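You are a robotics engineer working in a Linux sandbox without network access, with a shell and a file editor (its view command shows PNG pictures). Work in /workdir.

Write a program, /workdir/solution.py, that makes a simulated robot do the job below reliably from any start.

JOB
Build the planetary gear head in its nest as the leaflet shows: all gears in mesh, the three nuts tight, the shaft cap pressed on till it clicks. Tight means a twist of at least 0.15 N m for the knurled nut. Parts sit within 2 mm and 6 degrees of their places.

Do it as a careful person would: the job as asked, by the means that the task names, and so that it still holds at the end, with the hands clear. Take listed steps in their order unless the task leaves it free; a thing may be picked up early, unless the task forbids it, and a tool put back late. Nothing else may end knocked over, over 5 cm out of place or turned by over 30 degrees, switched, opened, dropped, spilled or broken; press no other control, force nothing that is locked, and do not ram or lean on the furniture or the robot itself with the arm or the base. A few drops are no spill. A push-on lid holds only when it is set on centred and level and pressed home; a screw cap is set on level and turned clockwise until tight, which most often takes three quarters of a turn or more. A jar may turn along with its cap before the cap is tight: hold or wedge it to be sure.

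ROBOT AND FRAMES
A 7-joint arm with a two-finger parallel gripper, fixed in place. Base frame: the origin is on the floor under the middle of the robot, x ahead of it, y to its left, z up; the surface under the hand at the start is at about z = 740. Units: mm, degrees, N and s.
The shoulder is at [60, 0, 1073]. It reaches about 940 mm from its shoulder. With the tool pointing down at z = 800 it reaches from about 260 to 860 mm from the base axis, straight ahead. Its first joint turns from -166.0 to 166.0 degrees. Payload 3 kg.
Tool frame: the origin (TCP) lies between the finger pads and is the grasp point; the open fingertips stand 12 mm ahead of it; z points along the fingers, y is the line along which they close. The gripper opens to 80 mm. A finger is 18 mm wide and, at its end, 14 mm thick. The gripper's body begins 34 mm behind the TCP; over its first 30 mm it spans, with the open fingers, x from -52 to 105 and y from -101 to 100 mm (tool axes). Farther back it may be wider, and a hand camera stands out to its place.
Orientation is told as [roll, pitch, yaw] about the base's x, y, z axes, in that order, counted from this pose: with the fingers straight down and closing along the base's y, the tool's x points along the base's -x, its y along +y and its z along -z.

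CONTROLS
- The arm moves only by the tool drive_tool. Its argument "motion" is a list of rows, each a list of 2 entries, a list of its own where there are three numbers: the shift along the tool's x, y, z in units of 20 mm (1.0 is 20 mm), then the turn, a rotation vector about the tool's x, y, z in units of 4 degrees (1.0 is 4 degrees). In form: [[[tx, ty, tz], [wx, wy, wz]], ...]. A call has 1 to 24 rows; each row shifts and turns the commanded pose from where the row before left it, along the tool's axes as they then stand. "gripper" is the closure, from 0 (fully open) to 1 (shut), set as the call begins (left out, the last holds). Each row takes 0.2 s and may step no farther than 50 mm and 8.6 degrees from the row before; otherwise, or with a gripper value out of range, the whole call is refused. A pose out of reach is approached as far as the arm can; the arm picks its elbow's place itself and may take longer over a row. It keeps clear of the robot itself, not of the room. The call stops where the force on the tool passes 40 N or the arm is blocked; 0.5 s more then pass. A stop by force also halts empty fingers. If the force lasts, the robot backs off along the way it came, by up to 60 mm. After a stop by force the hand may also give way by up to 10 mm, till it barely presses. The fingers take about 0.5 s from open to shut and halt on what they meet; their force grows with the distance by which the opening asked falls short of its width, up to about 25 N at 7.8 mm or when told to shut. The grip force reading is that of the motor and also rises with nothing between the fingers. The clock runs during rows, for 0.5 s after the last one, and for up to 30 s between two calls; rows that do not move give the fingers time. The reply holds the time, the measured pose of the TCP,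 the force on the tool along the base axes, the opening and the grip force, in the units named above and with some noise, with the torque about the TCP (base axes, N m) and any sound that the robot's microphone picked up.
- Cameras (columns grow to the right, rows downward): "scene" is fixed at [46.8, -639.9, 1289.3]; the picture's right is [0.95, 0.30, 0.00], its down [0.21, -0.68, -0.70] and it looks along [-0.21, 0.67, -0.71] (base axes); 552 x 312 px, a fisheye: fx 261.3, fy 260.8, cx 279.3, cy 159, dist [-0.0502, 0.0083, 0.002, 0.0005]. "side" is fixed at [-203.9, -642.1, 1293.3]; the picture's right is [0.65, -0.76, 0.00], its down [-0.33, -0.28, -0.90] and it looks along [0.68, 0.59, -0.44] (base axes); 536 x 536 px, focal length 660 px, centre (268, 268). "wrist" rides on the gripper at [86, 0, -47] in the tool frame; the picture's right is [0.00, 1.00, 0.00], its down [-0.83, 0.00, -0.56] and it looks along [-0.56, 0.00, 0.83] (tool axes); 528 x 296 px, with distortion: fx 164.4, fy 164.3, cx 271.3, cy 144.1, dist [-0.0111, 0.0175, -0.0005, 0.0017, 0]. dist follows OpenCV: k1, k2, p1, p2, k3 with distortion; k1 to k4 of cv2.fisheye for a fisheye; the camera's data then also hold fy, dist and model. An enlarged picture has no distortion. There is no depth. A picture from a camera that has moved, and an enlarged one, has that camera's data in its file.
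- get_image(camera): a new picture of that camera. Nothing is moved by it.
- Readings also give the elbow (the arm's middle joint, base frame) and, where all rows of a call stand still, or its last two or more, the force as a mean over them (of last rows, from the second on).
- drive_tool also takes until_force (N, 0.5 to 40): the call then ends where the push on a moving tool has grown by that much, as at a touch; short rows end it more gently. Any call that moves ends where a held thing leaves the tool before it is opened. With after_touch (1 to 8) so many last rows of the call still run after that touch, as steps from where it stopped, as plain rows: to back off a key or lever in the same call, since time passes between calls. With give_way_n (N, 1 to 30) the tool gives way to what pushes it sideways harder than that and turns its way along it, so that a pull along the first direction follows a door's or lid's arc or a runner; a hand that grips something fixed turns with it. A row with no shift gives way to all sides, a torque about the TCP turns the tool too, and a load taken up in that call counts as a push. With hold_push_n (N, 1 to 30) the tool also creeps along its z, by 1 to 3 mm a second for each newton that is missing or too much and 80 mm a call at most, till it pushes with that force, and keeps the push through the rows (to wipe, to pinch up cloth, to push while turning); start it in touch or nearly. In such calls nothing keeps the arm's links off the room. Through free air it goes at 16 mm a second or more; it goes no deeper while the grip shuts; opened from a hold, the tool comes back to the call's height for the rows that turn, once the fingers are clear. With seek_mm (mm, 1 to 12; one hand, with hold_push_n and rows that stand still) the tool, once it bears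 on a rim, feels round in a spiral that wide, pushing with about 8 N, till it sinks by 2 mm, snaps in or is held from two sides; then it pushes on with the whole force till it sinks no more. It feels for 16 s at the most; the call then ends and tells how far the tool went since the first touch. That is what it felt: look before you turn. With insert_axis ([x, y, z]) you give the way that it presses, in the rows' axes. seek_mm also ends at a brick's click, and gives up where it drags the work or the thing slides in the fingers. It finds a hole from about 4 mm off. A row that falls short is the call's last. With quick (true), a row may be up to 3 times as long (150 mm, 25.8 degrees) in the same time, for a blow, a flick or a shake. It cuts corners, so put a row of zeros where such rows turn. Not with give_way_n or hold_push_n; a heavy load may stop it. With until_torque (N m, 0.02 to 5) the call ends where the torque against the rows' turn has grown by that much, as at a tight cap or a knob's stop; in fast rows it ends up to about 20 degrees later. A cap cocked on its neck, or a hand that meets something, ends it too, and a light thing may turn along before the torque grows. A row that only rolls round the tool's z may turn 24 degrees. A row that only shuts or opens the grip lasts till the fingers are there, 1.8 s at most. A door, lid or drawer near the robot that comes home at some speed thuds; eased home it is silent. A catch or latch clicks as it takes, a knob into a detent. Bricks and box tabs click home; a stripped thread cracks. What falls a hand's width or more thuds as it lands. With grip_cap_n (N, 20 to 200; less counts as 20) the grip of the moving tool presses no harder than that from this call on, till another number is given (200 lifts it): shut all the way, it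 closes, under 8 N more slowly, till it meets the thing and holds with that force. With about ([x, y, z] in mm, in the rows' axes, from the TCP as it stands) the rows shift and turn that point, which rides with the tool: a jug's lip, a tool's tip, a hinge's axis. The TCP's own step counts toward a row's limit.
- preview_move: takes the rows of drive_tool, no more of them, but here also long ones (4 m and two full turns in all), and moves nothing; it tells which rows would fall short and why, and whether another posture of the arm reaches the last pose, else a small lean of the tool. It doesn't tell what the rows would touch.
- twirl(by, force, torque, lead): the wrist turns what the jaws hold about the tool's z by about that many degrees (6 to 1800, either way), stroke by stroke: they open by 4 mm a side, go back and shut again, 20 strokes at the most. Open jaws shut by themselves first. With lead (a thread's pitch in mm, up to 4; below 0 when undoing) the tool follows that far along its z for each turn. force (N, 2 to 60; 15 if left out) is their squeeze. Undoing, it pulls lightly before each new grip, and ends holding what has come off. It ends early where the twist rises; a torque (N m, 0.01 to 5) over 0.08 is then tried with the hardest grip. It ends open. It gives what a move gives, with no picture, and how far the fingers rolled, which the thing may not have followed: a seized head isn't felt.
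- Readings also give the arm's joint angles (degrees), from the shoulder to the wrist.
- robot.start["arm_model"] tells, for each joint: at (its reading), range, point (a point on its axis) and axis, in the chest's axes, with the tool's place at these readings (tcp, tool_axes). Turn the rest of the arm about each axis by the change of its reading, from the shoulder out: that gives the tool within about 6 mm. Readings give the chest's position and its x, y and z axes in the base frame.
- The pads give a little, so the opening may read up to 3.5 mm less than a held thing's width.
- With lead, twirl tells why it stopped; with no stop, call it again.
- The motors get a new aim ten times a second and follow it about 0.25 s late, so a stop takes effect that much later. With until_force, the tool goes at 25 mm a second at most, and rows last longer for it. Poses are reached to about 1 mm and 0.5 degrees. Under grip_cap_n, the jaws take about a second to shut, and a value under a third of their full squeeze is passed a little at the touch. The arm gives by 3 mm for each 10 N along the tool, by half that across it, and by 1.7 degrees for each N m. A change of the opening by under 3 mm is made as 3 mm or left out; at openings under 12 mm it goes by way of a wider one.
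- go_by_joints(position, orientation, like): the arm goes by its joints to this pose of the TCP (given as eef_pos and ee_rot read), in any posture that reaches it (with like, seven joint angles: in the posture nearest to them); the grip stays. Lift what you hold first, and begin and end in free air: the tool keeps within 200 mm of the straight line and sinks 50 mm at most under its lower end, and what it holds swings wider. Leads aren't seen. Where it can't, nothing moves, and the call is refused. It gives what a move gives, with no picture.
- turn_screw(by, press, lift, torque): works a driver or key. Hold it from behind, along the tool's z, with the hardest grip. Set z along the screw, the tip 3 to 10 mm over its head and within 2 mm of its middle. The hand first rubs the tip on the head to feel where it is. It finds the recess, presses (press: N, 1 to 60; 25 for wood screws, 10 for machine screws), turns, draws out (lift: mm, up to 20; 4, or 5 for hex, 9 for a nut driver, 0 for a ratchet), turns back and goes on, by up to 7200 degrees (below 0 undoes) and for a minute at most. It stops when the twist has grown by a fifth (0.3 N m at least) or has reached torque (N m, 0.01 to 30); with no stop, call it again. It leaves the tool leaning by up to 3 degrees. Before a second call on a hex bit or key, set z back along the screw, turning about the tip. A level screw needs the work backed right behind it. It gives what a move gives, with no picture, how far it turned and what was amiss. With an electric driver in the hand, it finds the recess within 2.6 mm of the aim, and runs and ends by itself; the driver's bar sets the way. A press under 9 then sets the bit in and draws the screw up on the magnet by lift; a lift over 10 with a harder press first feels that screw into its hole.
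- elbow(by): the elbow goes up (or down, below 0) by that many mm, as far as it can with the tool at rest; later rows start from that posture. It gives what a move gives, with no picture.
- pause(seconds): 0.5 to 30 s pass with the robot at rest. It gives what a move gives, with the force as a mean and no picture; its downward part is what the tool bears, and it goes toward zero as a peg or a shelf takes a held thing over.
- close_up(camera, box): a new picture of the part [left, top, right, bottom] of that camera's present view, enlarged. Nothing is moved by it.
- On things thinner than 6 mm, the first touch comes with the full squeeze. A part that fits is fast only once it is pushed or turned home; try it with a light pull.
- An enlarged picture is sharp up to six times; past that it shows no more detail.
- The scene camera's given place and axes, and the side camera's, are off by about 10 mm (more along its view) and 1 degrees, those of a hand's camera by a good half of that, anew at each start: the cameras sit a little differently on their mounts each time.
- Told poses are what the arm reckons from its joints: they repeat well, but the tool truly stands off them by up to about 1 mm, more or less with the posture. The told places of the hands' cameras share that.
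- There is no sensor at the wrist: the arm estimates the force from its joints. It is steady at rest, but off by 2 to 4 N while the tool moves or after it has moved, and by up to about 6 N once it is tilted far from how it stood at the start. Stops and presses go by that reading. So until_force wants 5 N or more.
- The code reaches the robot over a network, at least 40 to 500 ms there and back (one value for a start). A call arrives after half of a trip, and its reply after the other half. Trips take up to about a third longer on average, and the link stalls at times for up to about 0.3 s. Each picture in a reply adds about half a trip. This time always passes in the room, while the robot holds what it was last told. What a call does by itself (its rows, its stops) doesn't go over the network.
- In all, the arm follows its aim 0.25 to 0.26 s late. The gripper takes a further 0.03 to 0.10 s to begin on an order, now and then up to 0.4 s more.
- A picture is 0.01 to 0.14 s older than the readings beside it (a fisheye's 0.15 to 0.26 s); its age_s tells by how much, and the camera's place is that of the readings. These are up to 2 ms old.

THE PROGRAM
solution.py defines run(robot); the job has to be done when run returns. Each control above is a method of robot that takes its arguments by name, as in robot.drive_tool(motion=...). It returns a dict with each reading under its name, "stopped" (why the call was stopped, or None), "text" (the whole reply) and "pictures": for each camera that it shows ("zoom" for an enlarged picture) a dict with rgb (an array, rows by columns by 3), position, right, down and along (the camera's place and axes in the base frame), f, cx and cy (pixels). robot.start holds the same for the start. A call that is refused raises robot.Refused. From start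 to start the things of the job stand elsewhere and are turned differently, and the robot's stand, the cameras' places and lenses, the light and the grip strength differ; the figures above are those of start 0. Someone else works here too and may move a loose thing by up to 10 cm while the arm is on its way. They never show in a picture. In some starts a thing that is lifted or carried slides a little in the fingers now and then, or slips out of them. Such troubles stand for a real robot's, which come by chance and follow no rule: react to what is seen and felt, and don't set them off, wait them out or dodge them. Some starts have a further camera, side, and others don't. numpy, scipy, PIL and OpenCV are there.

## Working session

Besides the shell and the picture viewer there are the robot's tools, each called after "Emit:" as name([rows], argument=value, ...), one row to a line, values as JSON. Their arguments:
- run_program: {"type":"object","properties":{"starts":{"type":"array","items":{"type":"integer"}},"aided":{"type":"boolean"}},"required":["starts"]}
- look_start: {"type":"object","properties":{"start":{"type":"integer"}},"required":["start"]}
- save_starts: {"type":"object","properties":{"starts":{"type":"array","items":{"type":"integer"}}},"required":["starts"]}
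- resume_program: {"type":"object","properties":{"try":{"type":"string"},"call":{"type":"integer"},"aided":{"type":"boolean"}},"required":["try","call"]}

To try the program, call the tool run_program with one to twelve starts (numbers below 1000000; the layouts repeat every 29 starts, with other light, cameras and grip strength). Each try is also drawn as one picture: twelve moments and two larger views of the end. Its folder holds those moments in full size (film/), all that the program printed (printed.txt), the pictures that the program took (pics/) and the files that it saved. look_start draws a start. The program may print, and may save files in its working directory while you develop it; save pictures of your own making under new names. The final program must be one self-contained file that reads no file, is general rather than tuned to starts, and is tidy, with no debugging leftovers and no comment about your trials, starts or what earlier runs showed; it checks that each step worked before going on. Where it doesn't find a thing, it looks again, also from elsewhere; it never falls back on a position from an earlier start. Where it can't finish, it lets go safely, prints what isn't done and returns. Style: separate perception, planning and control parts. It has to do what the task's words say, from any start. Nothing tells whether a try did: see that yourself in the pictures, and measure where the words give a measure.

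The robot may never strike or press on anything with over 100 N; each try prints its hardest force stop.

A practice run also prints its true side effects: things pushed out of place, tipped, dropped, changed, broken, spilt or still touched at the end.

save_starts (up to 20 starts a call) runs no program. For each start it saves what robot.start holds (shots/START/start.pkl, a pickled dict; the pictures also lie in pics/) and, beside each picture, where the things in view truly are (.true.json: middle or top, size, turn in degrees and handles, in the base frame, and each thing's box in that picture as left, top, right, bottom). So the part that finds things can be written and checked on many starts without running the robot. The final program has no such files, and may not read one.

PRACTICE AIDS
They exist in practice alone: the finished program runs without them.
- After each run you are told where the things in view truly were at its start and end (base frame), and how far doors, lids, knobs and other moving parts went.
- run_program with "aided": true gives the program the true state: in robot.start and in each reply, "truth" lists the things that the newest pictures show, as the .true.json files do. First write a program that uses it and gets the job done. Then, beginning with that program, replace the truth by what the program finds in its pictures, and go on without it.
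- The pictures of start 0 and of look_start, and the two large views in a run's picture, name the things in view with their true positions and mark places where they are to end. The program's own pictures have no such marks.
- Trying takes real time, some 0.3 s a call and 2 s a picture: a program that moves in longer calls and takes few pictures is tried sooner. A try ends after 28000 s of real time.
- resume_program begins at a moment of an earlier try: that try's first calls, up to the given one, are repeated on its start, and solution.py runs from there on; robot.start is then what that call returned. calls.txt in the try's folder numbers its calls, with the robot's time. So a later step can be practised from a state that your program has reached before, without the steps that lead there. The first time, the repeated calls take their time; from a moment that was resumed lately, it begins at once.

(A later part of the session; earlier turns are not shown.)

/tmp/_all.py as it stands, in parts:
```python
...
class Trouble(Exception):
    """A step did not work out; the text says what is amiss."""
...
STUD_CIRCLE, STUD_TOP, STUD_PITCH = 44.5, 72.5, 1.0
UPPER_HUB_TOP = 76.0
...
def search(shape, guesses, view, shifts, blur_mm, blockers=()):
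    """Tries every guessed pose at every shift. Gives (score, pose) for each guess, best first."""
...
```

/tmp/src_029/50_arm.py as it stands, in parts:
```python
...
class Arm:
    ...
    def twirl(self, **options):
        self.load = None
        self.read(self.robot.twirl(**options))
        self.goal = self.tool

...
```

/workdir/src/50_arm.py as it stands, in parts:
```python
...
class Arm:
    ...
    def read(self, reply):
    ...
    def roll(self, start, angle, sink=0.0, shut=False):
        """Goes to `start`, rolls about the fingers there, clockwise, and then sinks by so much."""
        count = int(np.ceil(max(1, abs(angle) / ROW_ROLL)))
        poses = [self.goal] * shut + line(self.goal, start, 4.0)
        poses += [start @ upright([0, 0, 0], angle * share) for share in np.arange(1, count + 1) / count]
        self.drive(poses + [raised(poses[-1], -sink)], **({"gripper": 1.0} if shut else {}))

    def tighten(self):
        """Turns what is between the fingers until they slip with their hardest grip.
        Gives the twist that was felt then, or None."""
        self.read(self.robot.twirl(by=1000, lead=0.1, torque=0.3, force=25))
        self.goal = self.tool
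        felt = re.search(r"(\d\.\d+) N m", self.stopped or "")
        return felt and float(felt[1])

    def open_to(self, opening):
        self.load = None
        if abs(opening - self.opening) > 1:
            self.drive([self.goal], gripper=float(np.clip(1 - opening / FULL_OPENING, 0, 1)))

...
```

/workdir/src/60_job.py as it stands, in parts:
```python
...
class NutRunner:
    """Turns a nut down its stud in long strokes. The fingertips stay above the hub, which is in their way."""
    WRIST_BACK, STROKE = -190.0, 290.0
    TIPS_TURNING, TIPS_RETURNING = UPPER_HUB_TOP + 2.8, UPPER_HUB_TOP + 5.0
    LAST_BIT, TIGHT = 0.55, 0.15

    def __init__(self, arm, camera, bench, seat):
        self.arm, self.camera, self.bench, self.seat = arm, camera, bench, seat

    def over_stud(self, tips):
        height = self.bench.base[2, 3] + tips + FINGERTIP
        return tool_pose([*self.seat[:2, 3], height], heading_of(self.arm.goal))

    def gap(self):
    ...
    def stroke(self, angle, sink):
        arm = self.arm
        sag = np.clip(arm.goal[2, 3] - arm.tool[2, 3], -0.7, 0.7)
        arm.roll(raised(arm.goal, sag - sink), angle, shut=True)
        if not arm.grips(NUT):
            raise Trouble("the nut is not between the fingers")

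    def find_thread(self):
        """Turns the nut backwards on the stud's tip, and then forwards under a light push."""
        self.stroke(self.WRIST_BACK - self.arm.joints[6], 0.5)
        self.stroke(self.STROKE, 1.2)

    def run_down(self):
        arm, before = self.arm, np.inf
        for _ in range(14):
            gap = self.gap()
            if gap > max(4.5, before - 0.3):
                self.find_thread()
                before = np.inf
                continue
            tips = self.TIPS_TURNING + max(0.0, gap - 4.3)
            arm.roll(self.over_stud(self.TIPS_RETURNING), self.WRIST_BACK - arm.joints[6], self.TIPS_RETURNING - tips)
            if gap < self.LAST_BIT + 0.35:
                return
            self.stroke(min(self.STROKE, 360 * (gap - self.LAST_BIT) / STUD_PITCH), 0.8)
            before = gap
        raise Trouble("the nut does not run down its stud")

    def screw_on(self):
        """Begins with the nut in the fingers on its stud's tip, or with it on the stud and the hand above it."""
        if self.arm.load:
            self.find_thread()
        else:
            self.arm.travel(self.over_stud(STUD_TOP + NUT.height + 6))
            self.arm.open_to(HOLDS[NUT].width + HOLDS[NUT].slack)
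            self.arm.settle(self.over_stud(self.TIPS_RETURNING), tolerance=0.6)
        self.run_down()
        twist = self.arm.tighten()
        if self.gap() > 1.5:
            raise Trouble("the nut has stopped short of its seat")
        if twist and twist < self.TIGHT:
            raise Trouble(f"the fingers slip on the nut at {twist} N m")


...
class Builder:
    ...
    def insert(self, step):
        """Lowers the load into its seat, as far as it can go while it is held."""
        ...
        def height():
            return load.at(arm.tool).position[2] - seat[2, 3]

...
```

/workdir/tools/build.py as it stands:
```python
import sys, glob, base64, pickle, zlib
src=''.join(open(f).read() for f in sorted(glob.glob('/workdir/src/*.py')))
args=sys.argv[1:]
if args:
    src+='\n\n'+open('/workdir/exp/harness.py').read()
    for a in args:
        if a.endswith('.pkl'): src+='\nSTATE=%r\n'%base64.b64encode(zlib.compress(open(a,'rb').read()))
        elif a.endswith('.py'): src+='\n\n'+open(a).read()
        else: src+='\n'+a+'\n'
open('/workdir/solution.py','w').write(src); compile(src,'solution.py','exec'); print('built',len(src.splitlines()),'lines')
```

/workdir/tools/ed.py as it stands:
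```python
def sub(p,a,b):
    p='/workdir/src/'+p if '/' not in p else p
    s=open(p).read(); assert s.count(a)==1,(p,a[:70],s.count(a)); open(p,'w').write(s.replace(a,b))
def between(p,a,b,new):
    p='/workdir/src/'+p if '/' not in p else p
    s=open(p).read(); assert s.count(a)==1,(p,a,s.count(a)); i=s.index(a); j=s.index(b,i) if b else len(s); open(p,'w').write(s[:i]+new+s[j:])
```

```bash
cd /workdir; cat exp/trace.py; cat tools/sm.sh; cat src/45_grasp.py | sed -n 1,110p
```

```text
import sys as _sys, functools as _ft
_G=globals(); _ctx={}; _rec=[]
def _d(x):
    if isinstance(x,Thing): return x.shape.name+' '+describe(x.frame)
    if isinstance(x,Shape): return x.name
    if isinstance(x,Step): return '%s/%d'%(x.shape.name,x.place)
    if isinstance(x,Grip): return 'grip%s lean %d gap %d'%(tuple(round(float(p),1) for p in x.place),x.lean,x.gap)
    if isinstance(x,np.ndarray) and x.shape==(4,4): return describe(x)
    if isinstance(x,(tuple,list)): return '('+', '.join(_d(y) for y in x[:4])+')' if len(x)<5 else '[%d]'%len(x)
    if isinstance(x,(float,np.floating)): return '%.2f'%x
    if isinstance(x,View): return 'view'
    if callable(x): return 'fn'
    return str(x)[:60]
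def _wrap(owner,name,pre=False,post=None):
    fn=owner[name] if isinstance(owner,dict) else getattr(owner,name)
    @_ft.wraps(fn)
    def w(*a,**k):
        args=a if isinstance(owner,dict) else a[1:]
        if pre: log('>',name,*[_d(x) for x in args])
        try: r=fn(*a,**k)
        except Trouble as e:
            if pre: log('!',name,e)
            raise
        if post: post(r,*a)
        return r
    if isinstance(owner,dict): owner[name]=w
    else: setattr(owner,name,w)
def _pack(v): return (cv2.imencode('.png',v.rgb)[1].tobytes(),dict(position=v.told[:3,3],right=v.told[:3,0],down=v.told[:3,1],along=v.told[:3,2],f=v.focal[0],fy=v.focal[1],cx=v.centre[0]+.5,cy=v.centre[1]+.5,dist=v.lens),v.tool,v.opening,_ctx['camera'].mount.copy())
def _keep(tag,views,*extra):
    b=_ctx['bench']; T=lambda L:[(t.shape.name,t.frame) for t in L]
    with open('rec.pkl','ab') as f: pickle.dump((tag,_shots[0],[_pack(v) for v in views],extra,dict(table=b.table,nest=b.nest,fixed=T(b.fixed),loose=T(b.loose),wanted=[s.name for s in b.wanted],blocks=[(k.normals,k.offsets) for k in b.blocks],mat=_ctx['scout'].mat)),f)
def _rel(f): return describe(inverse(_ctx['bench'].base)@f)
def _p_identify(r,v,mat,b,patch):
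    who=_sys._getframe(2).f_code.co_name; log('  identify',who,patch.mean(0)[:2],'->',_d(r))
    if who!='scan' or r is None or _ctx.get('late'): shot('id '+who,v,[(r.shape,r.frame)] if r else [])
    _keep('identify',[v],patch,r and (r.shape.name,r.frame))
def _p_measure(r,t,vs,bl): log('  measure',_d(r[0]),'moved',(r[0][:3,3]-t.position),'score %.2f'%r[1]); shot('measure',vs[-1],[(t.shape,r[0])],bl); _keep('measure',vs,t.shape.name,t.frame)
def _p_held(r,sh,f,v):
    g0,g1=inverse(v.tool)@f,inverse(v.tool)@r[0]; log('  held',sh.name,g1[:3,3],'change',g1[:3,3]-g0[:3,3],rotation_vector(g1[:3,:3]@g0[:3,:3].T),'score %.2f'%r[1],'phase %.1f'%tooth_phase(v,r[0]) if sh.period==24 else ''); shot('held',v,[(sh,r[0])]); _keep('held',[v],sh.name,f)
def _p_seated(r,sh,seat,v,hi,bl): log('  seated',sh.name,describe(inverse(seat)@r[0]),'score %.2f'%r[1]); shot('seated',v,[(sh,r[0])],bl); _keep('seated',[v],sh.name,seat,hi)
def _p_pins(r,p,n,v,bl): log('  pins',n,_rel(r)); _keep('pins',[v],p,n)
def _p_cal(r,vs,n,m): log('  cal',r[0],describe(r[1]),['%.2f'%agreement(NEST,r[1],[v]) for v in vs],[(inverse(r[1])@refine(NEST,r[1],[v],[1,1,1,0,0,1]))[:3,3].round(1).tolist() for v in vs]); _keep('cal',vs,n)
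def _p_refine(r,sh,f,vs,*a):
    if _sys._getframe(2).f_code.co_name=='fit_gripped':
        g0,g1=inverse(vs[0].tool)@f,inverse(vs[0].tool)@r; log('  shut',g1[:3,3],'change',g1[:3,3]-g0[:3,3],rotation_vector(g1[:3,:3]@g0[:3,:3].T),'score %.2f'%agreement(sh,r,vs),'phase %.1f'%tooth_phase(vs[0],r) if sh.period==24 else ''); shot('shut',vs[0],[(sh,r)]); _keep('shut',vs,sh.name,f)
_wrap(_G,'identify',post=_p_identify); _wrap(_G,'measure',post=_p_measure); _wrap(_G,'fit_held',post=_p_held); _wrap(_G,'fit_seated',post=_p_seated); _wrap(_G,'fit_pins',post=_p_pins); _wrap(_G,'calibrate',post=_p_cal); _wrap(_G,'refine',post=_p_refine)
_wrap(_G,'new_patches',post=lambda r,v,*a:(log('  patches',len(r)),shot('scan',v),_keep('scan',[v])))
_wrap(_G,'find_leaflet',post=lambda r,v,m,n:log('  leaflet',r and (describe(inverse(n)@r[0]),r[1])))
_wrap(_G,'vanished',post=lambda r,*a:r and log('  vanished',_d(r)))
_wrap(Handler,'plan_grip',post=lambda r,s,t,seats:log('  plan',_d(r),'heading %.0f'%heading_of(r[0].tool_for(t))))
for _n in ('pick','set_down'): _wrap(Handler,_n,pre=True)
for _n in ('survey','touch_nest','look_closely'): _wrap(Scout,_n,pre=True)
for _n in ('insert','recover','finish'): _wrap(Builder,_n,pre=True)
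_wrap(Handler,'take_off',pre=True); _wrap(Arm,'tighten',post=lambda r,*a:log('  TWIST',r))
_wrap(Builder,'press_home',pre=True,post=lambda r,*a:log('  pressed',r))
def _p_low(r,a,*x):
    if _ctx['bench'].nest is not None: log('     tips %.1f'%(a.tool[2,3]-12-_ctx['bench'].base[2,3]),'load '+_rel(a.load.at(a.tool).frame) if a.load else '')
TORQUE=False; _wrap(Arm,'feel',post=_p_low); _wrap(Arm,'press',post=_p_low)
_inst=Builder.install
def _install(s,step):
    _ctx['late']=True; log('==== STEP',_d(step),'call',s.arm.robot.n,'real %.0f'%(time.time()-_t0))
    if STEPS.index(step)>=STOP_AT: raise Trouble('stop')
    return _inst(s,step)
Builder.install=_install
_si=Scout.__init__
def _sinit(s,arm,camera,bench): _si(s,arm,camera,bench); _ctx.update(scout=s,camera=camera,bench=bench)
Scout.__init__=_sinit
_print=print
def print(*a): log('PRINT',*a)
STOP_AT=99; _run=run; _t0=time.time()
def run(robot):
    try: _run(Spy(robot))
    except Exception: log(traceback.format_exc())
    log('END real %.0f cpu %.0f'%(time.time()-_t0,time.process_time()))
#!/bin/bash
for d in $(ls -d $(printf "/workdir/runs/%03d_*" $1) | sort -V); do echo "## ${d##*/}: $(grep -c '^==== STEP' $d/out.txt) steps; $(grep '^END' $d/out.txt)"; grep -E '^(PRINT|====|Trace|[A-Za-z]*Error)|passed its limit' $d/out.txt | awk '/^====/{s=$3" "$4" "$5; next} /passed its limit/{match($0,/limit at [0-9]+/); print "   ["s"] "$1" "substr($0,RSTART,RLENGTH); next} {sub(/^PRINT /,""); sub(/; trying again/,""); print "   ["s"] "substr($0,1,110)}' | uniq -c | sed 's/^ *1 //'; done


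# ======================================================================================
# Planning: grasps, seats and places to set a part down
# ======================================================================================

@dataclass(eq=False)
class Hold:
    """How the fingers take a shape. Heights count from its foot."""
    width: float
    tips: float           # the height of the fingertips
    pinch: float          # the height of the middle of the band that they pinch
    places: list          # the hand's heading, and its offset from the shape's axis along that heading
    gap: float = 10.0     # the fingers open by so much more to take it
    slack: float = 8.0    # and by so much more to let it go
    floor: float = 0.0    # the fingers must stay above this
    aside: float = 0.0    # how far from its axis they pinch it
    along: tuple = (0,)   # when it lies, they may pinch it so much farther along its axis
    spread: float = 0.0   # their opening when they press on it
    top: float = None     # where they press on it, if not on its highest point


def every(step, first=0, offsets=(0.0,)):
    return list(product(range(first, 360, step), offsets))


PLANET_HOLD = Hold(24, 5, 8.5, every(12, first=6), slack=3)
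HOLDS = {
    OUTPUT_FLANGE: Hold(6, 50, 58, every(120, 0, [STUD_CIRCLE]) + every(120, 60, [-STUD_CIRCLE]),
                        gap=18, slack=14, aside=STUD_CIRCLE, spread=24, top=17.6),
    INPUT_FLANGE: Hold(40, 9.5, 13, every(15), floor=8, spread=24),
    TALL_RING: Hold(76, 20, 25, every(60), gap=4, slack=4, spread=62),
    SHORT_RING: Hold(76, 6, 12, every(60), gap=4, slack=4, spread=62),
    OUTPUT_CARRIER: Hold(55, 41, 49.8, every(12, offsets=(-2, 2)), top=52.3),
    STAGE_CARRIER: Hold(55, 8, 15, every(12), top=17.6),
    STEEL_PLANET: PLANET_HOLD,
    NYLON_PLANET: PLANET_HOLD,
    BEARING: Hold(32, 3.5, 6.5, every(15, offsets=(-2, 2)), spread=15),
    PINION: Hold(11.6, 23, 28, every(15), gap=12, along=(0, 11)),
    NUT: Hold(20, 8, 11.5, every(15)),
    CAP: Hold(17, 3, 7.5, every(15)),
}
LEANS = (0, 8, 14, 18, 22, 26, 30, 38, -10, -18, -26, -34, -42, -47, -52, -57, -62)
BODY_CLEARANCE, NARROW_GAP = 6.0, 4.0


@dataclass(eq=False)
class Grip:
    """A way to take a thing: `place` as in its hold, the lean of the fingers, and how much wider they open."""
    place: tuple
    lean: float
    gap: float

    def tool_for(self, thing):
        hold, (heading, offset), frame = HOLDS[thing.shape], self.place, thing.frame
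        if lies_tilted(frame):
            heading += bearing_of(frame[:3, 2])
            roll = wrap(bearing_of(frame[2, :2]), 120) if thing.shape.radius > STUD_CIRCLE else 0.0
            pinch = transform(frame, hold.aside * direction(bearing_of(frame[2, :2]) - roll) + (hold.pinch + offset) * UP)
            tool = pose(pinch, rotation(-roll * frame[:3, 2]) @ tool_pose(pinch, heading, self.lean)[:3, :3])
        else:
            heading += yaw_of(frame)
            tool = tool_pose(transform(frame, hold.pinch * UP) + offset * direction(heading), heading, self.lean)
        tool = shifted(tool, (hold.pinch - hold.tips - FINGERTIP) * tool[:3, 2])
        floor = thing.floor + 1.5 + hold.floor * (tilt_of(frame) < 10)
        lacking = max(0.0, floor - transform(tool, finger_points(hold.width))[:, 2].min())
        return shifted(tool, lacking * UP + min(lacking, 4.0) * tool[:3, 2] * [1, 1, 0])


@dataclass(eq=False)
class Load:
    """A part in the hand; `grasp` is its pose in the tool frame."""
    shape: Shape
    grasp: np.ndarray

    def at(self, tool):
        return Thing(self.shape, tool @ self.grasp)

    def tool_for(self, frame):
        return frame @ inverse(self.grasp)


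def load_of(thing, tool):
    return Load(thing.shape, inverse(tool) @ thing.frame)


def body_height(tool):
    return transform(tool, BODY_POINTS)[:, 2].min()


def posture_cost(tool, bench, obstacles, opening):
    """How awkward a pose is for the arm and how near it brings the hand to things; None if it will not do."""
    if not reachable(tool) or body_height(tool) < bench.table + BODY_CLEARANCE:
        return None
    gap = obstacles.gap(swept_points(tool, hand_points(opening)))
    if gap < 2.5:
        return None
    return max(0.0, 10 - gap) + wrist_turn(tool) / 45 + max(0.0, stretch_of(tool) - WRIST_EASY) / 2


def rank_grips(thing, leans, bench):
    """The grips with these leans that the hand can get to, as (cost, grip), cheapest first."""
    hold, obstacles = HOLDS[thing.shape], bench.obstacles(without=thing)
    itself, ranked = Obstacles([thing]), []
    places = every(180, offsets=hold.along) if lies_tilted(thing.frame) else hold.places
    for place, lean in product(places, leans):
        tool = Grip(place, lean, hold.gap).tool_for(thing)
        if itself.gap(transform(tool, BODY_POINTS)) < 4:
            continue
        for gap in (hold.gap, NARROW_GAP):
```

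```bash
cd /workdir; ls -d runs/03[2-5]*; grep -n -B8 -A8 "twirl" runs/033*/out.txt | cut -c1-230; cat exp/n2.py 2>/dev/null | head -50; sed -n 150,162p src/10_shapes.py
```

```text
runs/032_start21
runs/033_start21
runs/034_start17
runs/035_start21
241-  NUT [ 0.11 -0.27  1.71] tilt 0.2 score 0.92 tips 78.0 off [ 0.43 -0.53]
242-  shot 25 nut
243-    .160 drive n15  t1397 [604.8 0.6 865.7] [0.3 0.0 176.8] F[2 -1 0] w28.6 g0 J3=15 J7=-170 Tz=0.13 
244-   #161 drive n15 gripp=1 t1401 [604.8 0.3 865.0] [0.0 0.0 -113.5] F[1 -1 3] w18.4 g24 J3=-33 J7=99 Tz=0.23 
245-   #162 drive n1 gripp=0.65 t1402 [605.0 0.5 864.0] [-0.1 0.0 -113.4] F[2 -1 0] w28.3 g0 J3=-33 J7=99 Tz=0.14 
246-  NUT [ 0.18 -0.21  0.67] tilt 0.1 score 0.93 tips 77.5 off [ 0.23 -0.03]
247-  shot 26 nut
248-    .164 drive n15  t1406 [604.5 0.6 865.0] [0.3 0.0 175.9] F[2 0 0] w28.3 g0 J3=13 J7=-170 Tz=0.23 
249:   #165 twirl n0 by=700 lead=0.1 torqu=0.3 force=25 t1433 [604.4 -0.2 864.0] [-0.1 -0.1 -12.9] F[1 0 -2] w29.5 g0 J3=-11 J7=9 Tz=-0.12 fingers rolled: 350.0 | strokes: 4 | stopped: it turns too hard, or the strokes slip, at ab
250-['fingers rolled: 350.0', 'strokes: 4', 'stopped: it turns too hard, or the strokes slip, at about 0.24 N m']
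251-  NUT [ 0.01 -0.49  0.  ] tilt 0.1 score 0.93 tips 77.5 off [-0.37 -0.73]
252-  shot 27 nut
253:   #167 twirl n0 by=700 lead=0.1 torqu=0.3 force=25 t1498 [603.9 -0.4 864.6] [0.0 0.3 8.0] F[2 0 0] w29.5 g0 J3=-5 J7=-10 Tz=0.14 fingers rolled: 700.0 | strokes: 8
254-['chest axes: [[1.0, 0.0, 0.0], [0.0, 1.0, 0.0], [0.0, 0.0, 1.0]]', 'fingers rolled: 700.0', 'strokes: 8']
255-  NUT [ 0.01 -0.29 -0.28] tilt 0.2 score 0.87 tips 78.1 off [-0.87 -0.93]
256-  shot 28 nut
257-   #169 drive n1 gripp=0.65 t1498 [603.9 -0.4 864.6] [0.0 0.3 8.0] F[2 0 0] w29.5 g0 J3=-5 J7=-10 Tz=0.15 
258-    .170 drive n5  t1500 [603.8 0.1 884.7] [0.0 0.3 8.0] F[3 -1 -1] w29.5 g0 J3=-5 J7=-10 Tz=0.03 
259-    .171 drive n4  t1501 [629.5 3.8 903.3] [-0.1 -0.2 7.9] F[1 0 -1] w29.5 g0 J3=-5 J7=-9 Tz=0.30 
260-    .172 drive n2  t1502 [629.8 4.0 903.3] [-0.1 -0.2 8.0] F[2 0 -1] w29.5 g0 J3=-5 J7=-9 Tz=0.26 
261-   #173 drive n1 gripp=0 t1503 [629.8 4.0 903.4] [-0.1 -0.2 8.0] F[2 0 -1] w79.9 g0 J3=-5 J7=-9 Tz=0.25 
def _tz(arm): return arm.robot.last['wrist_torque'][2]
def _roll(arm,angle,before=None,after=None,step=23.9,still=0,**o):
    g=arm.goal; poses=[g] if 'gripper' in o else []
    if before is not None: poses+=line(g,before,4.0); g=before
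    n=int(np.ceil(abs(angle)/step))
    poses+=[g@upright([0,0,0],angle*k/n) for k in range(1,n+1)]
    if after: poses+=[raised(poses[-1],after)]
    return arm.drive(poses+poses[-1:]*still,**o)
def _height(s,seat):
    v=s.camera.framing(Thing(NUT,raised(seat,3)).hull(8))
    f=search(NUT,[seat],v,np.arange(-2,9,0.2)[:,None]*UP,0.3)[0][1]
    f=refine(NUT,f,[v],[0.5,0.5,1,1.5,1.5,0]); e=inverse(seat)@f
    log('  NUT',f[:3,3]-seat[:3,3],'tilt %.1f score %.2f'%(tilt_of(e),agreement(NUT,f,[v])),'tips %.1f'%(s.arm.tool[2,3]-12-s.bench.base[2,3]),'off',(s.arm.tool[:2,3]-seat[:2,3])); shot('nut',v,[(NUT,f)]); return e[2,3]
def _screw(s,seat):
    arm=s.arm; OPEN=1-28/80; base=s.bench.base[2,3]
    def over(tips): return tool_pose([*seat[:2,3],base+tips+12],heading_of(arm.goal))
    _roll(arm,-190-arm.joints[6],before=raised(arm.goal,-0.5))
    _roll(arm,290,before=raised(arm.goal,-1.2))
    arm.load=None
    for k in range(10):
        arm.drive([arm.goal],gripper=OPEN)
        h=_height(s,seat); tips=max(78.8,74.5+h)
        _roll(arm,-190-arm.joints[6],before=over(81),after=tips-81)
        if h<0.9: break
        _roll(arm,min(290,360*(h-0.55)),before=raised(arm.goal,-0.8+np.clip(arm.goal[2,3]-arm.tool[2,3],-0.7,0.7)),gripper=1.0)
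    for k in range(2):
        arm.twirl(by=700,lead=0.1,torque=0.3,force=25); log(arm.text.splitlines()[-3:])
        _height(s,seat)
Builder.screw_on=_screw
def _bearing(s):
    step=STEPS[-2]; arm=s.arm
    seats=seats_of(step,s.bench.base,s.pins)
    for k in range(3):
        try:
            s.handler.fetch(BEARING,seats); _,seat=best_seat(arm.load,seats,s.bench.obstacles()); load=arm.load
            arm.travel(raised(load.tool_for(seat),step.entry+10)); break
        except Trouble as t: print(t); s.recover(BEARING,t)
    s.handler.look_at_load(); target=load.tool_for(seat)
    arm.settle(raised(target,step.entry+2.5),load.grasp[:3,3]); arm.feel(20,7.0); arm.press(12,[arm.goal]*6); s.release(BEARING)
    top=transform(seat,9.8*UP); tool=tool_pose(top+12*UP,heading_of(arm.tool))
    arm.open_to(15); arm.settle(raised(tool,22),tolerance=0.6); arm.feel(25)
    def gap(): g=arm.tool[2,3]-tool[2,3]; log('  GAP %.1f'%g); return g
    arm.press(28,[arm.goal]*12); gap(); arm.press(30,[arm.goal]*12)
    if gap()>1.2:
        for k in range(6):
            ok=arm.drive(line(arm.goal,raised(arm.goal,-0.8),0.4)+[raised(arm.goal,-0.8)]*2)
            if gap()<1 or not ok: break
    if gap()>1.2:
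        arm.rise(6,3.0); arm.feel(12); arm.press(25,[arm.goal]*8); g=arm.goal
        arm.press(25,[shifted(g,2.5*min(1,5*u,5*(1-u))*direction(720*u)) for u in np.linspace(0,1,22)])
               rims=centred((47.2, 4.55), (46, 5.8), (12, 5.8)),
               solids=centred((0, 11, 0, 10.5), (11, 46, 0, 5.8), (46, 47.2, 0, 4.55)),
               shafts=centred((13, 45, 5.8)),
               rests=(0, 97))
NUT = Shape("knurled nut", ("golden",),
            rims=centred((16, 9.25), (15.8, 3.1), (6.2, 9.6), (0.2, 6.5), (0.2, 3.1)),
            solids=centred((0, 6, 3, 6.5), (6, 15, 3, 10), (15, 16, 3.1, 9.25)),
            shafts=centred((7.5, 14.5, 9.9), (0.5, 5.5, 6.5)),
            rests=(0, 60, 90, 180))
CAP = Shape("shaft cap", ("golden",),
            rims=centred((13.7, 7.26), (12.45, 8.54), (0, 8.54), (0, 6.3)),
            solids=centred((0, 11, 6, 8.54), (11, 12.45, 0, 8.54), (12.45, 13.7, 0, 7.26)),
            shafts=centred((1, 11.5, 8.54)),
```

```bash
cd /workdir; cat > /tmp/e.py <<'EOF'
import sys; sys.path.insert(0,'tools')
from ed import *
f='src/60_job.py'
sub(f,'''    TIPS_TURNING, TIPS_RETURNING = UPPER_HUB_TOP + 2.8, UPPER_HUB_TOP + 5.0
    LAST_BIT, TIGHT = 0.55, 0.15
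''','''    TIPS_TIGHTENING, TIPS_TURNING, TIPS_RETURNING = UPPER_HUB_TOP + np.array([1.8, 2.8, 5.0])
    LAST_BIT, TIGHT = 0.8, 0.15
''')
between(f,'    def run_down(self):','    def screw_on(self):','''    def wind_back(self, tips):
        """Turns the open hand back for the next stroke, and sinks till the fingertips are at that height."""
        arm = self.arm
        arm.roll(self.over_stud(self.TIPS_RETURNING), self.WRIST_BACK - arm.joints[6], self.TIPS_RETURNING - tips)

    def run_down(self):
        """Turns the nut until there is only a last bit to go."""
        before = np.inf
        for _ in range(14):
            gap = self.gap()
            if gap < self.LAST_BIT + 0.35:
                return
            if gap > max(4.5, before - 0.3):
                self.find_thread()
                before = np.inf
            else:
                self.wind_back(self.TIPS_TURNING + max(0.0, gap - 4.3))
                self.stroke(min(self.STROKE, 360 * (gap - self.LAST_BIT) / STUD_PITCH), 0.8)
                before = gap
        raise Trouble("the nut does not run down its stud")

    def tighten(self):
        """Turns the nut home. Unless the twist is felt to be enough, a full stroke with the hardest grip follows."""
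        self.wind_back(self.TIPS_TIGHTENING)
        twist = self.arm.tighten()
        if twist < self.TIGHT:
            self.wind_back(self.TIPS_TIGHTENING)
            self.stroke(self.STROKE, 0.0)
        if self.gap() > 1.2:
            raise Trouble("the nut has stopped short of its seat")

''')
s=open(f).read()
a=s.index('        self.run_down()\n        twist'); b=s.index('\n\n# ====',a)
s=s[:a]+'        self.run_down()\n        self.tighten()\n'+s[b:]
open(f,'w').write(s)
f='src/50_arm.py'
between(f,'    def tighten(self):','    def open_to(','''    def tighten(self, most=0.3):
        """Turns what is between the fingers until the twist rises. Gives the twist that was felt, in N m."""
        self.read(self.robot.twirl(by=900, lead=0.2, torque=most, force=25))
        self.goal = self.tool
        felt = re.search(r"(\\d\\.\\d+) N m", self.stopped or "")
        return float(felt[1]) if felt else most * ("torque asked for" in self.text)

''')
EOF
cat tools/ed.py; python3 /tmp/e.py; grep -n "class NutRunner" -A88 src/60_job.py
```

```text
def sub(p,a,b):
    p='/workdir/src/'+p if '/' not in p else p
    s=open(p).read(); assert s.count(a)==1,(p,a[:70],s.count(a)); open(p,'w').write(s.replace(a,b))
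def between(p,a,b,new):
    p='/workdir/src/'+p if '/' not in p else p
    s=open(p).read(); assert s.count(a)==1,(p,a,s.count(a)); i=s.index(a); j=s.index(b,i) if b else len(s); open(p,'w').write(s[:i]+new+s[j:])
306:class NutRunner:
307-    """Turns a nut down its stud in long strokes. The fingertips stay above the hub, which is in their way."""
308-    WRIST_BACK, STROKE = -190.0, 290.0
309-    TIPS_TIGHTENING, TIPS_TURNING, TIPS_RETURNING = UPPER_HUB_TOP + np.array([1.8, 2.8, 5.0])
310-    LAST_BIT, TIGHT = 0.8, 0.15
311-
312-    def __init__(self, arm, camera, bench, seat):
313-        self.arm, self.camera, self.bench, self.seat = arm, camera, bench, seat
314-
315-    def over_stud(self, tips):
316-        height = self.bench.base[2, 3] + tips + FINGERTIP
317-        return tool_pose([*self.seat[:2, 3], height], heading_of(self.arm.goal))
318-
319-    def gap(self):
320-        """How far the nut is above its seat, as seen between the open fingers."""
321-        self.arm.open_to(HOLDS[NUT].width + HOLDS[NUT].slack)
322-        view = self.camera.framing(Thing(NUT, raised(self.seat, 3)).hull(8))
323-        frame, score = fit_seated(NUT, self.seat, view, 9, [])
324-        if score < LEAST_AGREEMENT:
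325-            raise Trouble("the nut is not seen on its stud")
326-        return frame[2, 3] - self.seat[2, 3]
327-
328-    def stroke(self, angle, sink):
329-        arm = self.arm
330-        sag = np.clip(arm.goal[2, 3] - arm.tool[2, 3], -0.7, 0.7)
331-        arm.roll(raised(arm.goal, sag - sink), angle, shut=True)
332-        if not arm.grips(NUT):
333-            raise Trouble("the nut is not between the fingers")
334-
335-    def find_thread(self):
336-        """Turns the nut backwards on the stud's tip, and then forwards under a light push."""
337-        self.stroke(self.WRIST_BACK - self.arm.joints[6], 0.5)
338-        self.stroke(self.STROKE, 1.2)
339-
340-    def wind_back(self, tips):
341-        """Turns the open hand back for the next stroke, and sinks till the fingertips are at that height."""
342-        arm = self.arm
343-        arm.roll(self.over_stud(self.TIPS_RETURNING), self.WRIST_BACK - arm.joints[6], self.TIPS_RETURNING - tips)
344-
345-    def run_down(self):
346-        """Turns the nut until there is only a last bit to go."""
347-        before = np.inf
348-        for _ in range(14):
349-            gap = self.gap()
350-            if gap < self.LAST_BIT + 0.35:
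351-                return
352-            if gap > max(4.5, before - 0.3):
353-                self.find_thread()
354-                before = np.inf
355-            else:
356-                self.wind_back(self.TIPS_TURNING + max(0.0, gap - 4.3))
357-                self.stroke(min(self.STROKE, 360 * (gap - self.LAST_BIT) / STUD_PITCH), 0.8)
358-                before = gap
359-        raise Trouble("the nut does not run down its stud")
360-
361-    def tighten(self):
362-        """Turns the nut home. Unless the twist is felt to be enough, a full stroke with the hardest grip follows."""
363-        self.wind_back(self.TIPS_TIGHTENING)
364-        twist = self.arm.tighten()
365-        if twist < self.TIGHT:
366-            self.wind_back(self.TIPS_TIGHTENING)
367-            self.stroke(self.STROKE, 0.0)
368-        if self.gap() > 1.2:
369-            raise Trouble("the nut has stopped short of its seat")
370-
371-    def screw_on(self):
372-        """Begins with the nut in the fingers on its stud's tip, or with it on the stud and the hand above it."""
373-        if self.arm.load:
374-            self.find_thread()
375-        else:
376-            self.arm.travel(self.over_stud(STUD_TOP + NUT.height + 6))
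377-            self.arm.open_to(HOLDS[NUT].width + HOLDS[NUT].slack)
378-            self.arm.settle(self.over_stud(self.TIPS_RETURNING), tolerance=0.6)
379-        self.run_down()
380-        self.tighten()
381-
382-
383-# ======================================================================================
384-# The job: building the gear head
385-# ======================================================================================
386-
387-class Builder:
388-    """Carries out the steps of the leaflet and checks each of them."""
389-    ATTEMPTS = 8
390-    SEEN_WITHIN, FELT_WITHIN = 2.6, 1.4
391-    LIGHT_PUSH, FIRM_PUSH = 13, 28
392-
393-    def __init__(self, handler):
394-        self.handler, self.scout = handler, handler.scout
```

```bash
cd /workdir; python3 tools/build.py exp/trace.py "Builder.ATTEMPTS=5" && python3 -c "import solution" && python3 -m pyflakes solution.py 2>/dev/null | head
```

```text
built 2509 lines
```

Emit:
run_program(starts=[64,67,72,77])

```text
start 64: the program ran to its end; ended at 1405 s after 728 calls; force stops 1, the hardest at 40 N; side effects: none; picture: runs/036_start64/film.png
truly, at the start (base frame, mm): output flange middle [225.0, 403.0, 776.0], turned 176.0 degrees; gear head bearing middle [38.0, 762.0, 745.0], turned 60.0 degrees; gear head bearing middle [103.0, 725.0, 745.0], turned 121.0 degrees; output carrier middle [235.0, 768.0, 772.0], turned 168.0 degrees; stage carrier middle [379.0, 214.0, 755.0], turned 1.0 degrees; tall ring gear middle [279.0, 620.0, 755.0], turned 114.0 degrees; short ring gear middle [537.0, 337.0, 749.0], turned 123.0 degrees; steel planet gear middle [69.0, 490.0, 746.0], turned 79.0 degrees; steel planet gear middle [393.0, 553.0, 746.0], turned 158.0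 degrees; steel planet gear middle [112.0, 623.0, 746.0], turned 105.0 degrees; nylon planet gear middle [499.0, 433.0, 746.0], turned -138.0 degrees; nylon planet gear middle [607.0, 189.0, 746.0], turned 72.0 degrees; nylon planet gear middle [541.0, 168.0, 746.0], turned -108.0 degrees; input pinion middle [739.0, -1.0, 763.0], turned -159.0 degrees; input flange middle [548.0, 21.0, 749.0], turned 11.0 degrees; knurled nut middle [427.0, 284.0, 748.0], turned -144.0 degrees
truly, at the end (base frame, mm): output flange middle [354.0, 363.0, 810.0], turned 165.0 degrees; gear head bearing middle [361.0, 361.0, 849.0], turned 23.0 degrees; gear head bearing middle [361.0, 361.0, 790.0], turned 91.0 degrees; output carrier middle [361.0, 361.0, 781.0], turned 105.0 degrees; stage carrier middle [361.0, 360.0, 816.0], turned -11.0 degrees; tall ring gear middle [366.0, 366.0, 797.0], turned 44.0 degrees; short ring gear middle [354.0, 363.0, 822.0], turned 165.0 degrees; steel planet gear middle [341.0, 366.0, 807.0], turned 66.0 degrees; steel planet gear middle [375.0, 375.0, 807.0], turned 43.0 degrees; steel planet gear middle [366.0, 342.0, 807.0], turned 66.0 degrees; nylon planet gear middle [374.0, 376.0, 825.0], turned -132.0 degrees; nylon planet gear middle [368.0, 342.0, 825.0], turned 106.0 degrees; nylon planet gear middle [341.0, 364.0, 825.0], turned -60.0 degrees; input pinion middle [361.0, 361.0, 842.0], turned -114.0 degrees; input flange middle [366.0, 366.0, 841.0], turned 45.0 degrees; knurled nut middle [392.0, 392.0, 848.0], turned -69.0 degrees

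start 67: the program ran to its end; ended at 1418 s after 746 calls; force stops 0; side effects: none; picture: runs/036_start67/film.png
truly, at the start (base frame, mm): output flange middle [150.0, 468.0, 776.0], turned 74.0 degrees; gear head bearing middle [410.0, 557.0, 745.0], turned 134.0 degrees; gear head bearing middle [323.0, 555.0, 745.0], turned -8.0 degrees; output carrier middle [252.0, 552.0, 772.0], turned 131.0 degrees; stage carrier middle [372.0, 324.0, 755.0], turned 115.0 degrees; tall ring gear middle [295.0, 693.0, 755.0], turned 141.0 degrees; short ring gear middle [512.0, 443.0, 749.0], turned 57.0 degrees; steel planet gear middle [332.0, 794.0, 746.0], turned -104.0 degrees; steel planet gear middle [430.0, 670.0, 746.0], turned 75.0 degrees; steel planet gear middle [510.0, 592.0, 746.0], turned 125.0 degrees; nylon planet gear middle [574.0, 263.0, 746.0], turned 10.0 degrees; nylon planet gear middle [413.0, 190.0, 746.0], turned 108.0 degrees; nylon planet gear middle [549.0, 152.0, 746.0], turned 23.0 degrees; input pinion middle [365.0, 228.0, 763.0], turned -90.0 degrees; input flange middle [767.0, 330.0, 749.0], turned 123.0 degrees; knurled nut middle [534.0, 549.0, 748.0], turned -17.0 degrees
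truly, at the end (base frame, mm): output flange middle [366.0, 436.0, 810.0], turned 45.0 degrees; gear head bearing middle [361.0, 431.0, 849.0], turned 133.0 degrees; gear head bearing middle [361.0, 431.0, 790.0], turned -113.0 degrees; output carrier middle [361.0, 431.0, 781.0], turned 104.0 degrees; stage carrier middle [361.0, 432.0, 816.0], turned 97.0 degrees; tall ring gear middle [354.0, 433.0, 797.0], turned 165.0 degrees; short ring gear middle [366.0, 436.0, 822.0], turned 45.0 degrees; steel planet gear middle [366.0, 412.0, 807.0], turned -97.0 degrees; steel planet gear middle [342.0, 437.0, 807.0], turned 146.0 degrees; steel planet gear middle [376.0, 445.0, 807.0], turned 144.0 degrees; nylon planet gear middle [343.0, 440.0, 825.0], turned 67.0 degrees; nylon planet gear middle [377.0, 444.0, 825.0], turned 105.0 degrees; nylon planet gear middle [364.0, 412.0, 825.0], turned 55.0 degrees; input pinion middle [361.0, 431.0, 843.0], turned -70.0 degrees; input flange middle [354.0, 433.0, 841.0], turned 165.0 degrees; knurled nut middle [392.0, 463.0, 848.0], turned 72.0 degrees

start 72: the program ran to its end; ended at 1486 s after 763 calls; force stops 1, the hardest at 43 N; side effects: none; picture: runs/036_start72/film.png
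truly, at the start (base frame, mm): output flange middle [225.0, 732.0, 776.0], turned 110.0 degrees; gear head bearing middle [134.0, 547.0, 745.0], turned 77.0 degrees; gear head bearing middle [207.0, 595.0, 745.0], turned 55.0 degrees; output carrier middle [314.0, 588.0, 772.0], turned -17.0 degrees; stage carrier middle [288.0, 301.0, 755.0], turned 129.0 degrees; tall ring gear middle [23.0, 709.0, 755.0], turned 123.0 degrees; short ring gear middle [177.0, 364.0, 749.0], turned 49.0 degrees; steel planet gear middle [252.0, 539.0, 746.0], turned -97.0 degrees; steel planet gear middle [28.0, 591.0, 746.0], turned -19.0 degrees; steel planet gear middle [149.0, 666.0, 746.0], turned -95.0 degrees; nylon planet gear middle [672.0, 136.0, 746.0], turned 60.0 degrees; nylon planet gear middle [486.0, 39.0, 746.0], turned -97.0 degrees; nylon planet gear middle [653.0, 234.0, 746.0], turned -35.0 degrees; input pinion middle [403.0, 490.0, 763.0], turned -158.0 degrees; input flange middle [502.0, 163.0, 749.0], turned -117.0 degrees; knurled nut middle [393.0, 405.0, 748.0], turned -150.0 degrees
truly, at the end (base frame, mm): output flange middle [295.0, 437.0, 810.0], turned 45.0 degrees; gear head bearing middle [291.0, 432.0, 848.0], turned 62.0 degrees; gear head bearing middle [290.0, 432.0, 790.0], turned 114.0 degrees; output carrier middle [290.0, 432.0, 781.0], turned -18.0 degrees; stage carrier middle [291.0, 431.0, 816.0], turned 112.0 degrees; tall ring gear middle [295.0, 436.0, 797.0], turned 45.0 degrees; short ring gear middle [295.0, 436.0, 822.0], turned 45.0 degrees; steel planet gear middle [305.0, 446.0, 807.0], turned -77.0 degrees; steel planet gear middle [294.0, 412.0, 807.0], turned -43.0 degrees; steel planet gear middle [271.0, 438.0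, 807.0], turned -92.0 degrees; nylon planet gear middle [298.0, 413.0, 825.0], turned 102.0 degrees; nylon planet gear middle [271.0, 434.0, 825.0], turned -37.0 degrees; nylon planet gear middle [303.0, 448.0, 825.0], turned -39.0 degrees; input pinion middle [291.0, 432.0, 842.0], turned -135.0 degrees; input flange middle [292.0, 425.0, 841.0], turned -75.0 degrees; knurled nut middle [322.0, 463.0, 848.0], turned -121.0 degrees

start 77: the program ran to its end; ended at 1584 s after 717 calls; force stops 0; side effects: none; picture: runs/036_start77/film.png
truly, at the start (base frame, mm): output flange middle [291.0, 407.0, 776.0], turned 70.0 degrees; gear head bearing middle [304.0, 573.0, 745.0], turned -81.0 degrees; gear head bearing middle [187.0, 435.0, 745.0], turned 50.0 degrees; output carrier middle [367.0, 610.0, 772.0], turned 131.0 degrees; stage carrier middle [666.0, 210.0, 755.0], turned -56.0 degrees; tall ring gear middle [94.0, 517.0, 755.0], turned 87.0 degrees; short ring gear middle [499.0, 421.0, 749.0], turned 116.0 degrees; steel planet gear middle [364.0, 706.0, 746.0], turned 99.0 degrees; steel planet gear middle [247.0, 606.0, 746.0], turned 152.0 degrees; steel planet gear middle [198.0, 685.0, 746.0], turned 77.0 degrees; nylon planet gear middle [767.0, 221.0, 746.0], turned 111.0 degrees; nylon planet gear middle [543.0, 177.0, 746.0], turned -167.0 degrees; nylon planet gear middle [376.0, 143.0, 746.0], turned 50.0 degrees; input pinion middle [621.0, 384.0, 763.0], turned 109.0 degrees; input flange middle [816.0, 31.0, 749.0], turned -17.0 degrees; knurled nut middle [598.0, 115.0, 748.0], turned 73.0 degrees
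truly, at the end (base frame, mm): output flange middle [401.0, 330.0, 810.0], turned 44.0 degrees; gear head bearing middle [396.0, 325.0, 848.0], turned -85.0 degrees; gear head bearing middle [396.0, 325.0, 790.0], turned 34.0 degrees; output carrier middle [396.0, 325.0, 781.0], turned 104.0 degrees; stage carrier middle [397.0, 326.0, 816.0], turned -19.0 degrees; tall ring gear middle [401.0, 330.0, 797.0], turned 45.0 degrees; short ring gear middle [401.0, 330.0, 822.0], turned 44.0 degrees; steel planet gear middle [411.0, 339.0, 807.0], turned 119.0 degrees; steel planet gear middle [401.0, 306.0, 807.0], turned 44.0 degrees; nylon planet gear middle [401.0, 306.0, 825.0], turned 139.0 degrees; nylon planet gear middle [377.0, 332.0, 825.0], turned -87.0 degrees; nylon planet gear middle [412.0, 339.0, 825.0], turned 77.0 degrees; input pinion middle [396.0, 326.0, 842.0], turned 138.0 degrees; input flange middle [401.0, 330.0, 841.0], turned 44.0 degrees; knurled nut middle [428.0, 356.0, 848.0], turned 176.0 degrees; knurled nut middle [353.0, 337.0, 848.0], turned -169.0 degrees
```

```bash
cd /workdir; bash tools/sm.sh 36; grep -h "TWIST\|pressed" runs/036*/out.txt
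```

```text
## 036_start64: 19 steps; END real 3684 cpu 127
   [bearing/0 call 101] #130 limit at 40
   [shaft cap/0 call] The gear head is built.
## 036_start67: 19 steps; END real 4026 cpu 120
   [shaft cap/0 call] The gear head is built.
## 036_start72: 19 steps; END real 4526 cpu 123
   [input pinion/0 call] Trying again, as the input pinion is not where it was just now.
   [bearing/0 call 658] Trying again, as the bearing is not pressed home.
   [bearing/0 call 658] #715 limit at 43
   [shaft cap/0 call] The gear head is built.
## 036_start77: 19 steps; END real 3602 cpu 118
   [steel planet gear/0] Trying again, as the steel planet gear is not where it was just now.
   [shaft cap/0 call] The gear head is built.
  pressed True
  TWIST 0.24
  TWIST 0.0
  TWIST 0.24
  pressed True
  pressed True
  pressed True
  TWIST 0.0
  TWIST 0.23
  TWIST 0.26
  pressed True
  pressed True
  pressed True
  TWIST 0.3
  TWIST 0.26
  TWIST 0.28
  pressed False
! finish the bearing is not pressed home
PRINT Trying again, as the bearing is not pressed home.
> recover bearing/0 the bearing is not pressed home
  pressed True
  pressed True
  pressed True
  TWIST 0.3
  TWIST 0.28
  TWIST 0.26
  pressed True
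  pressed True
```

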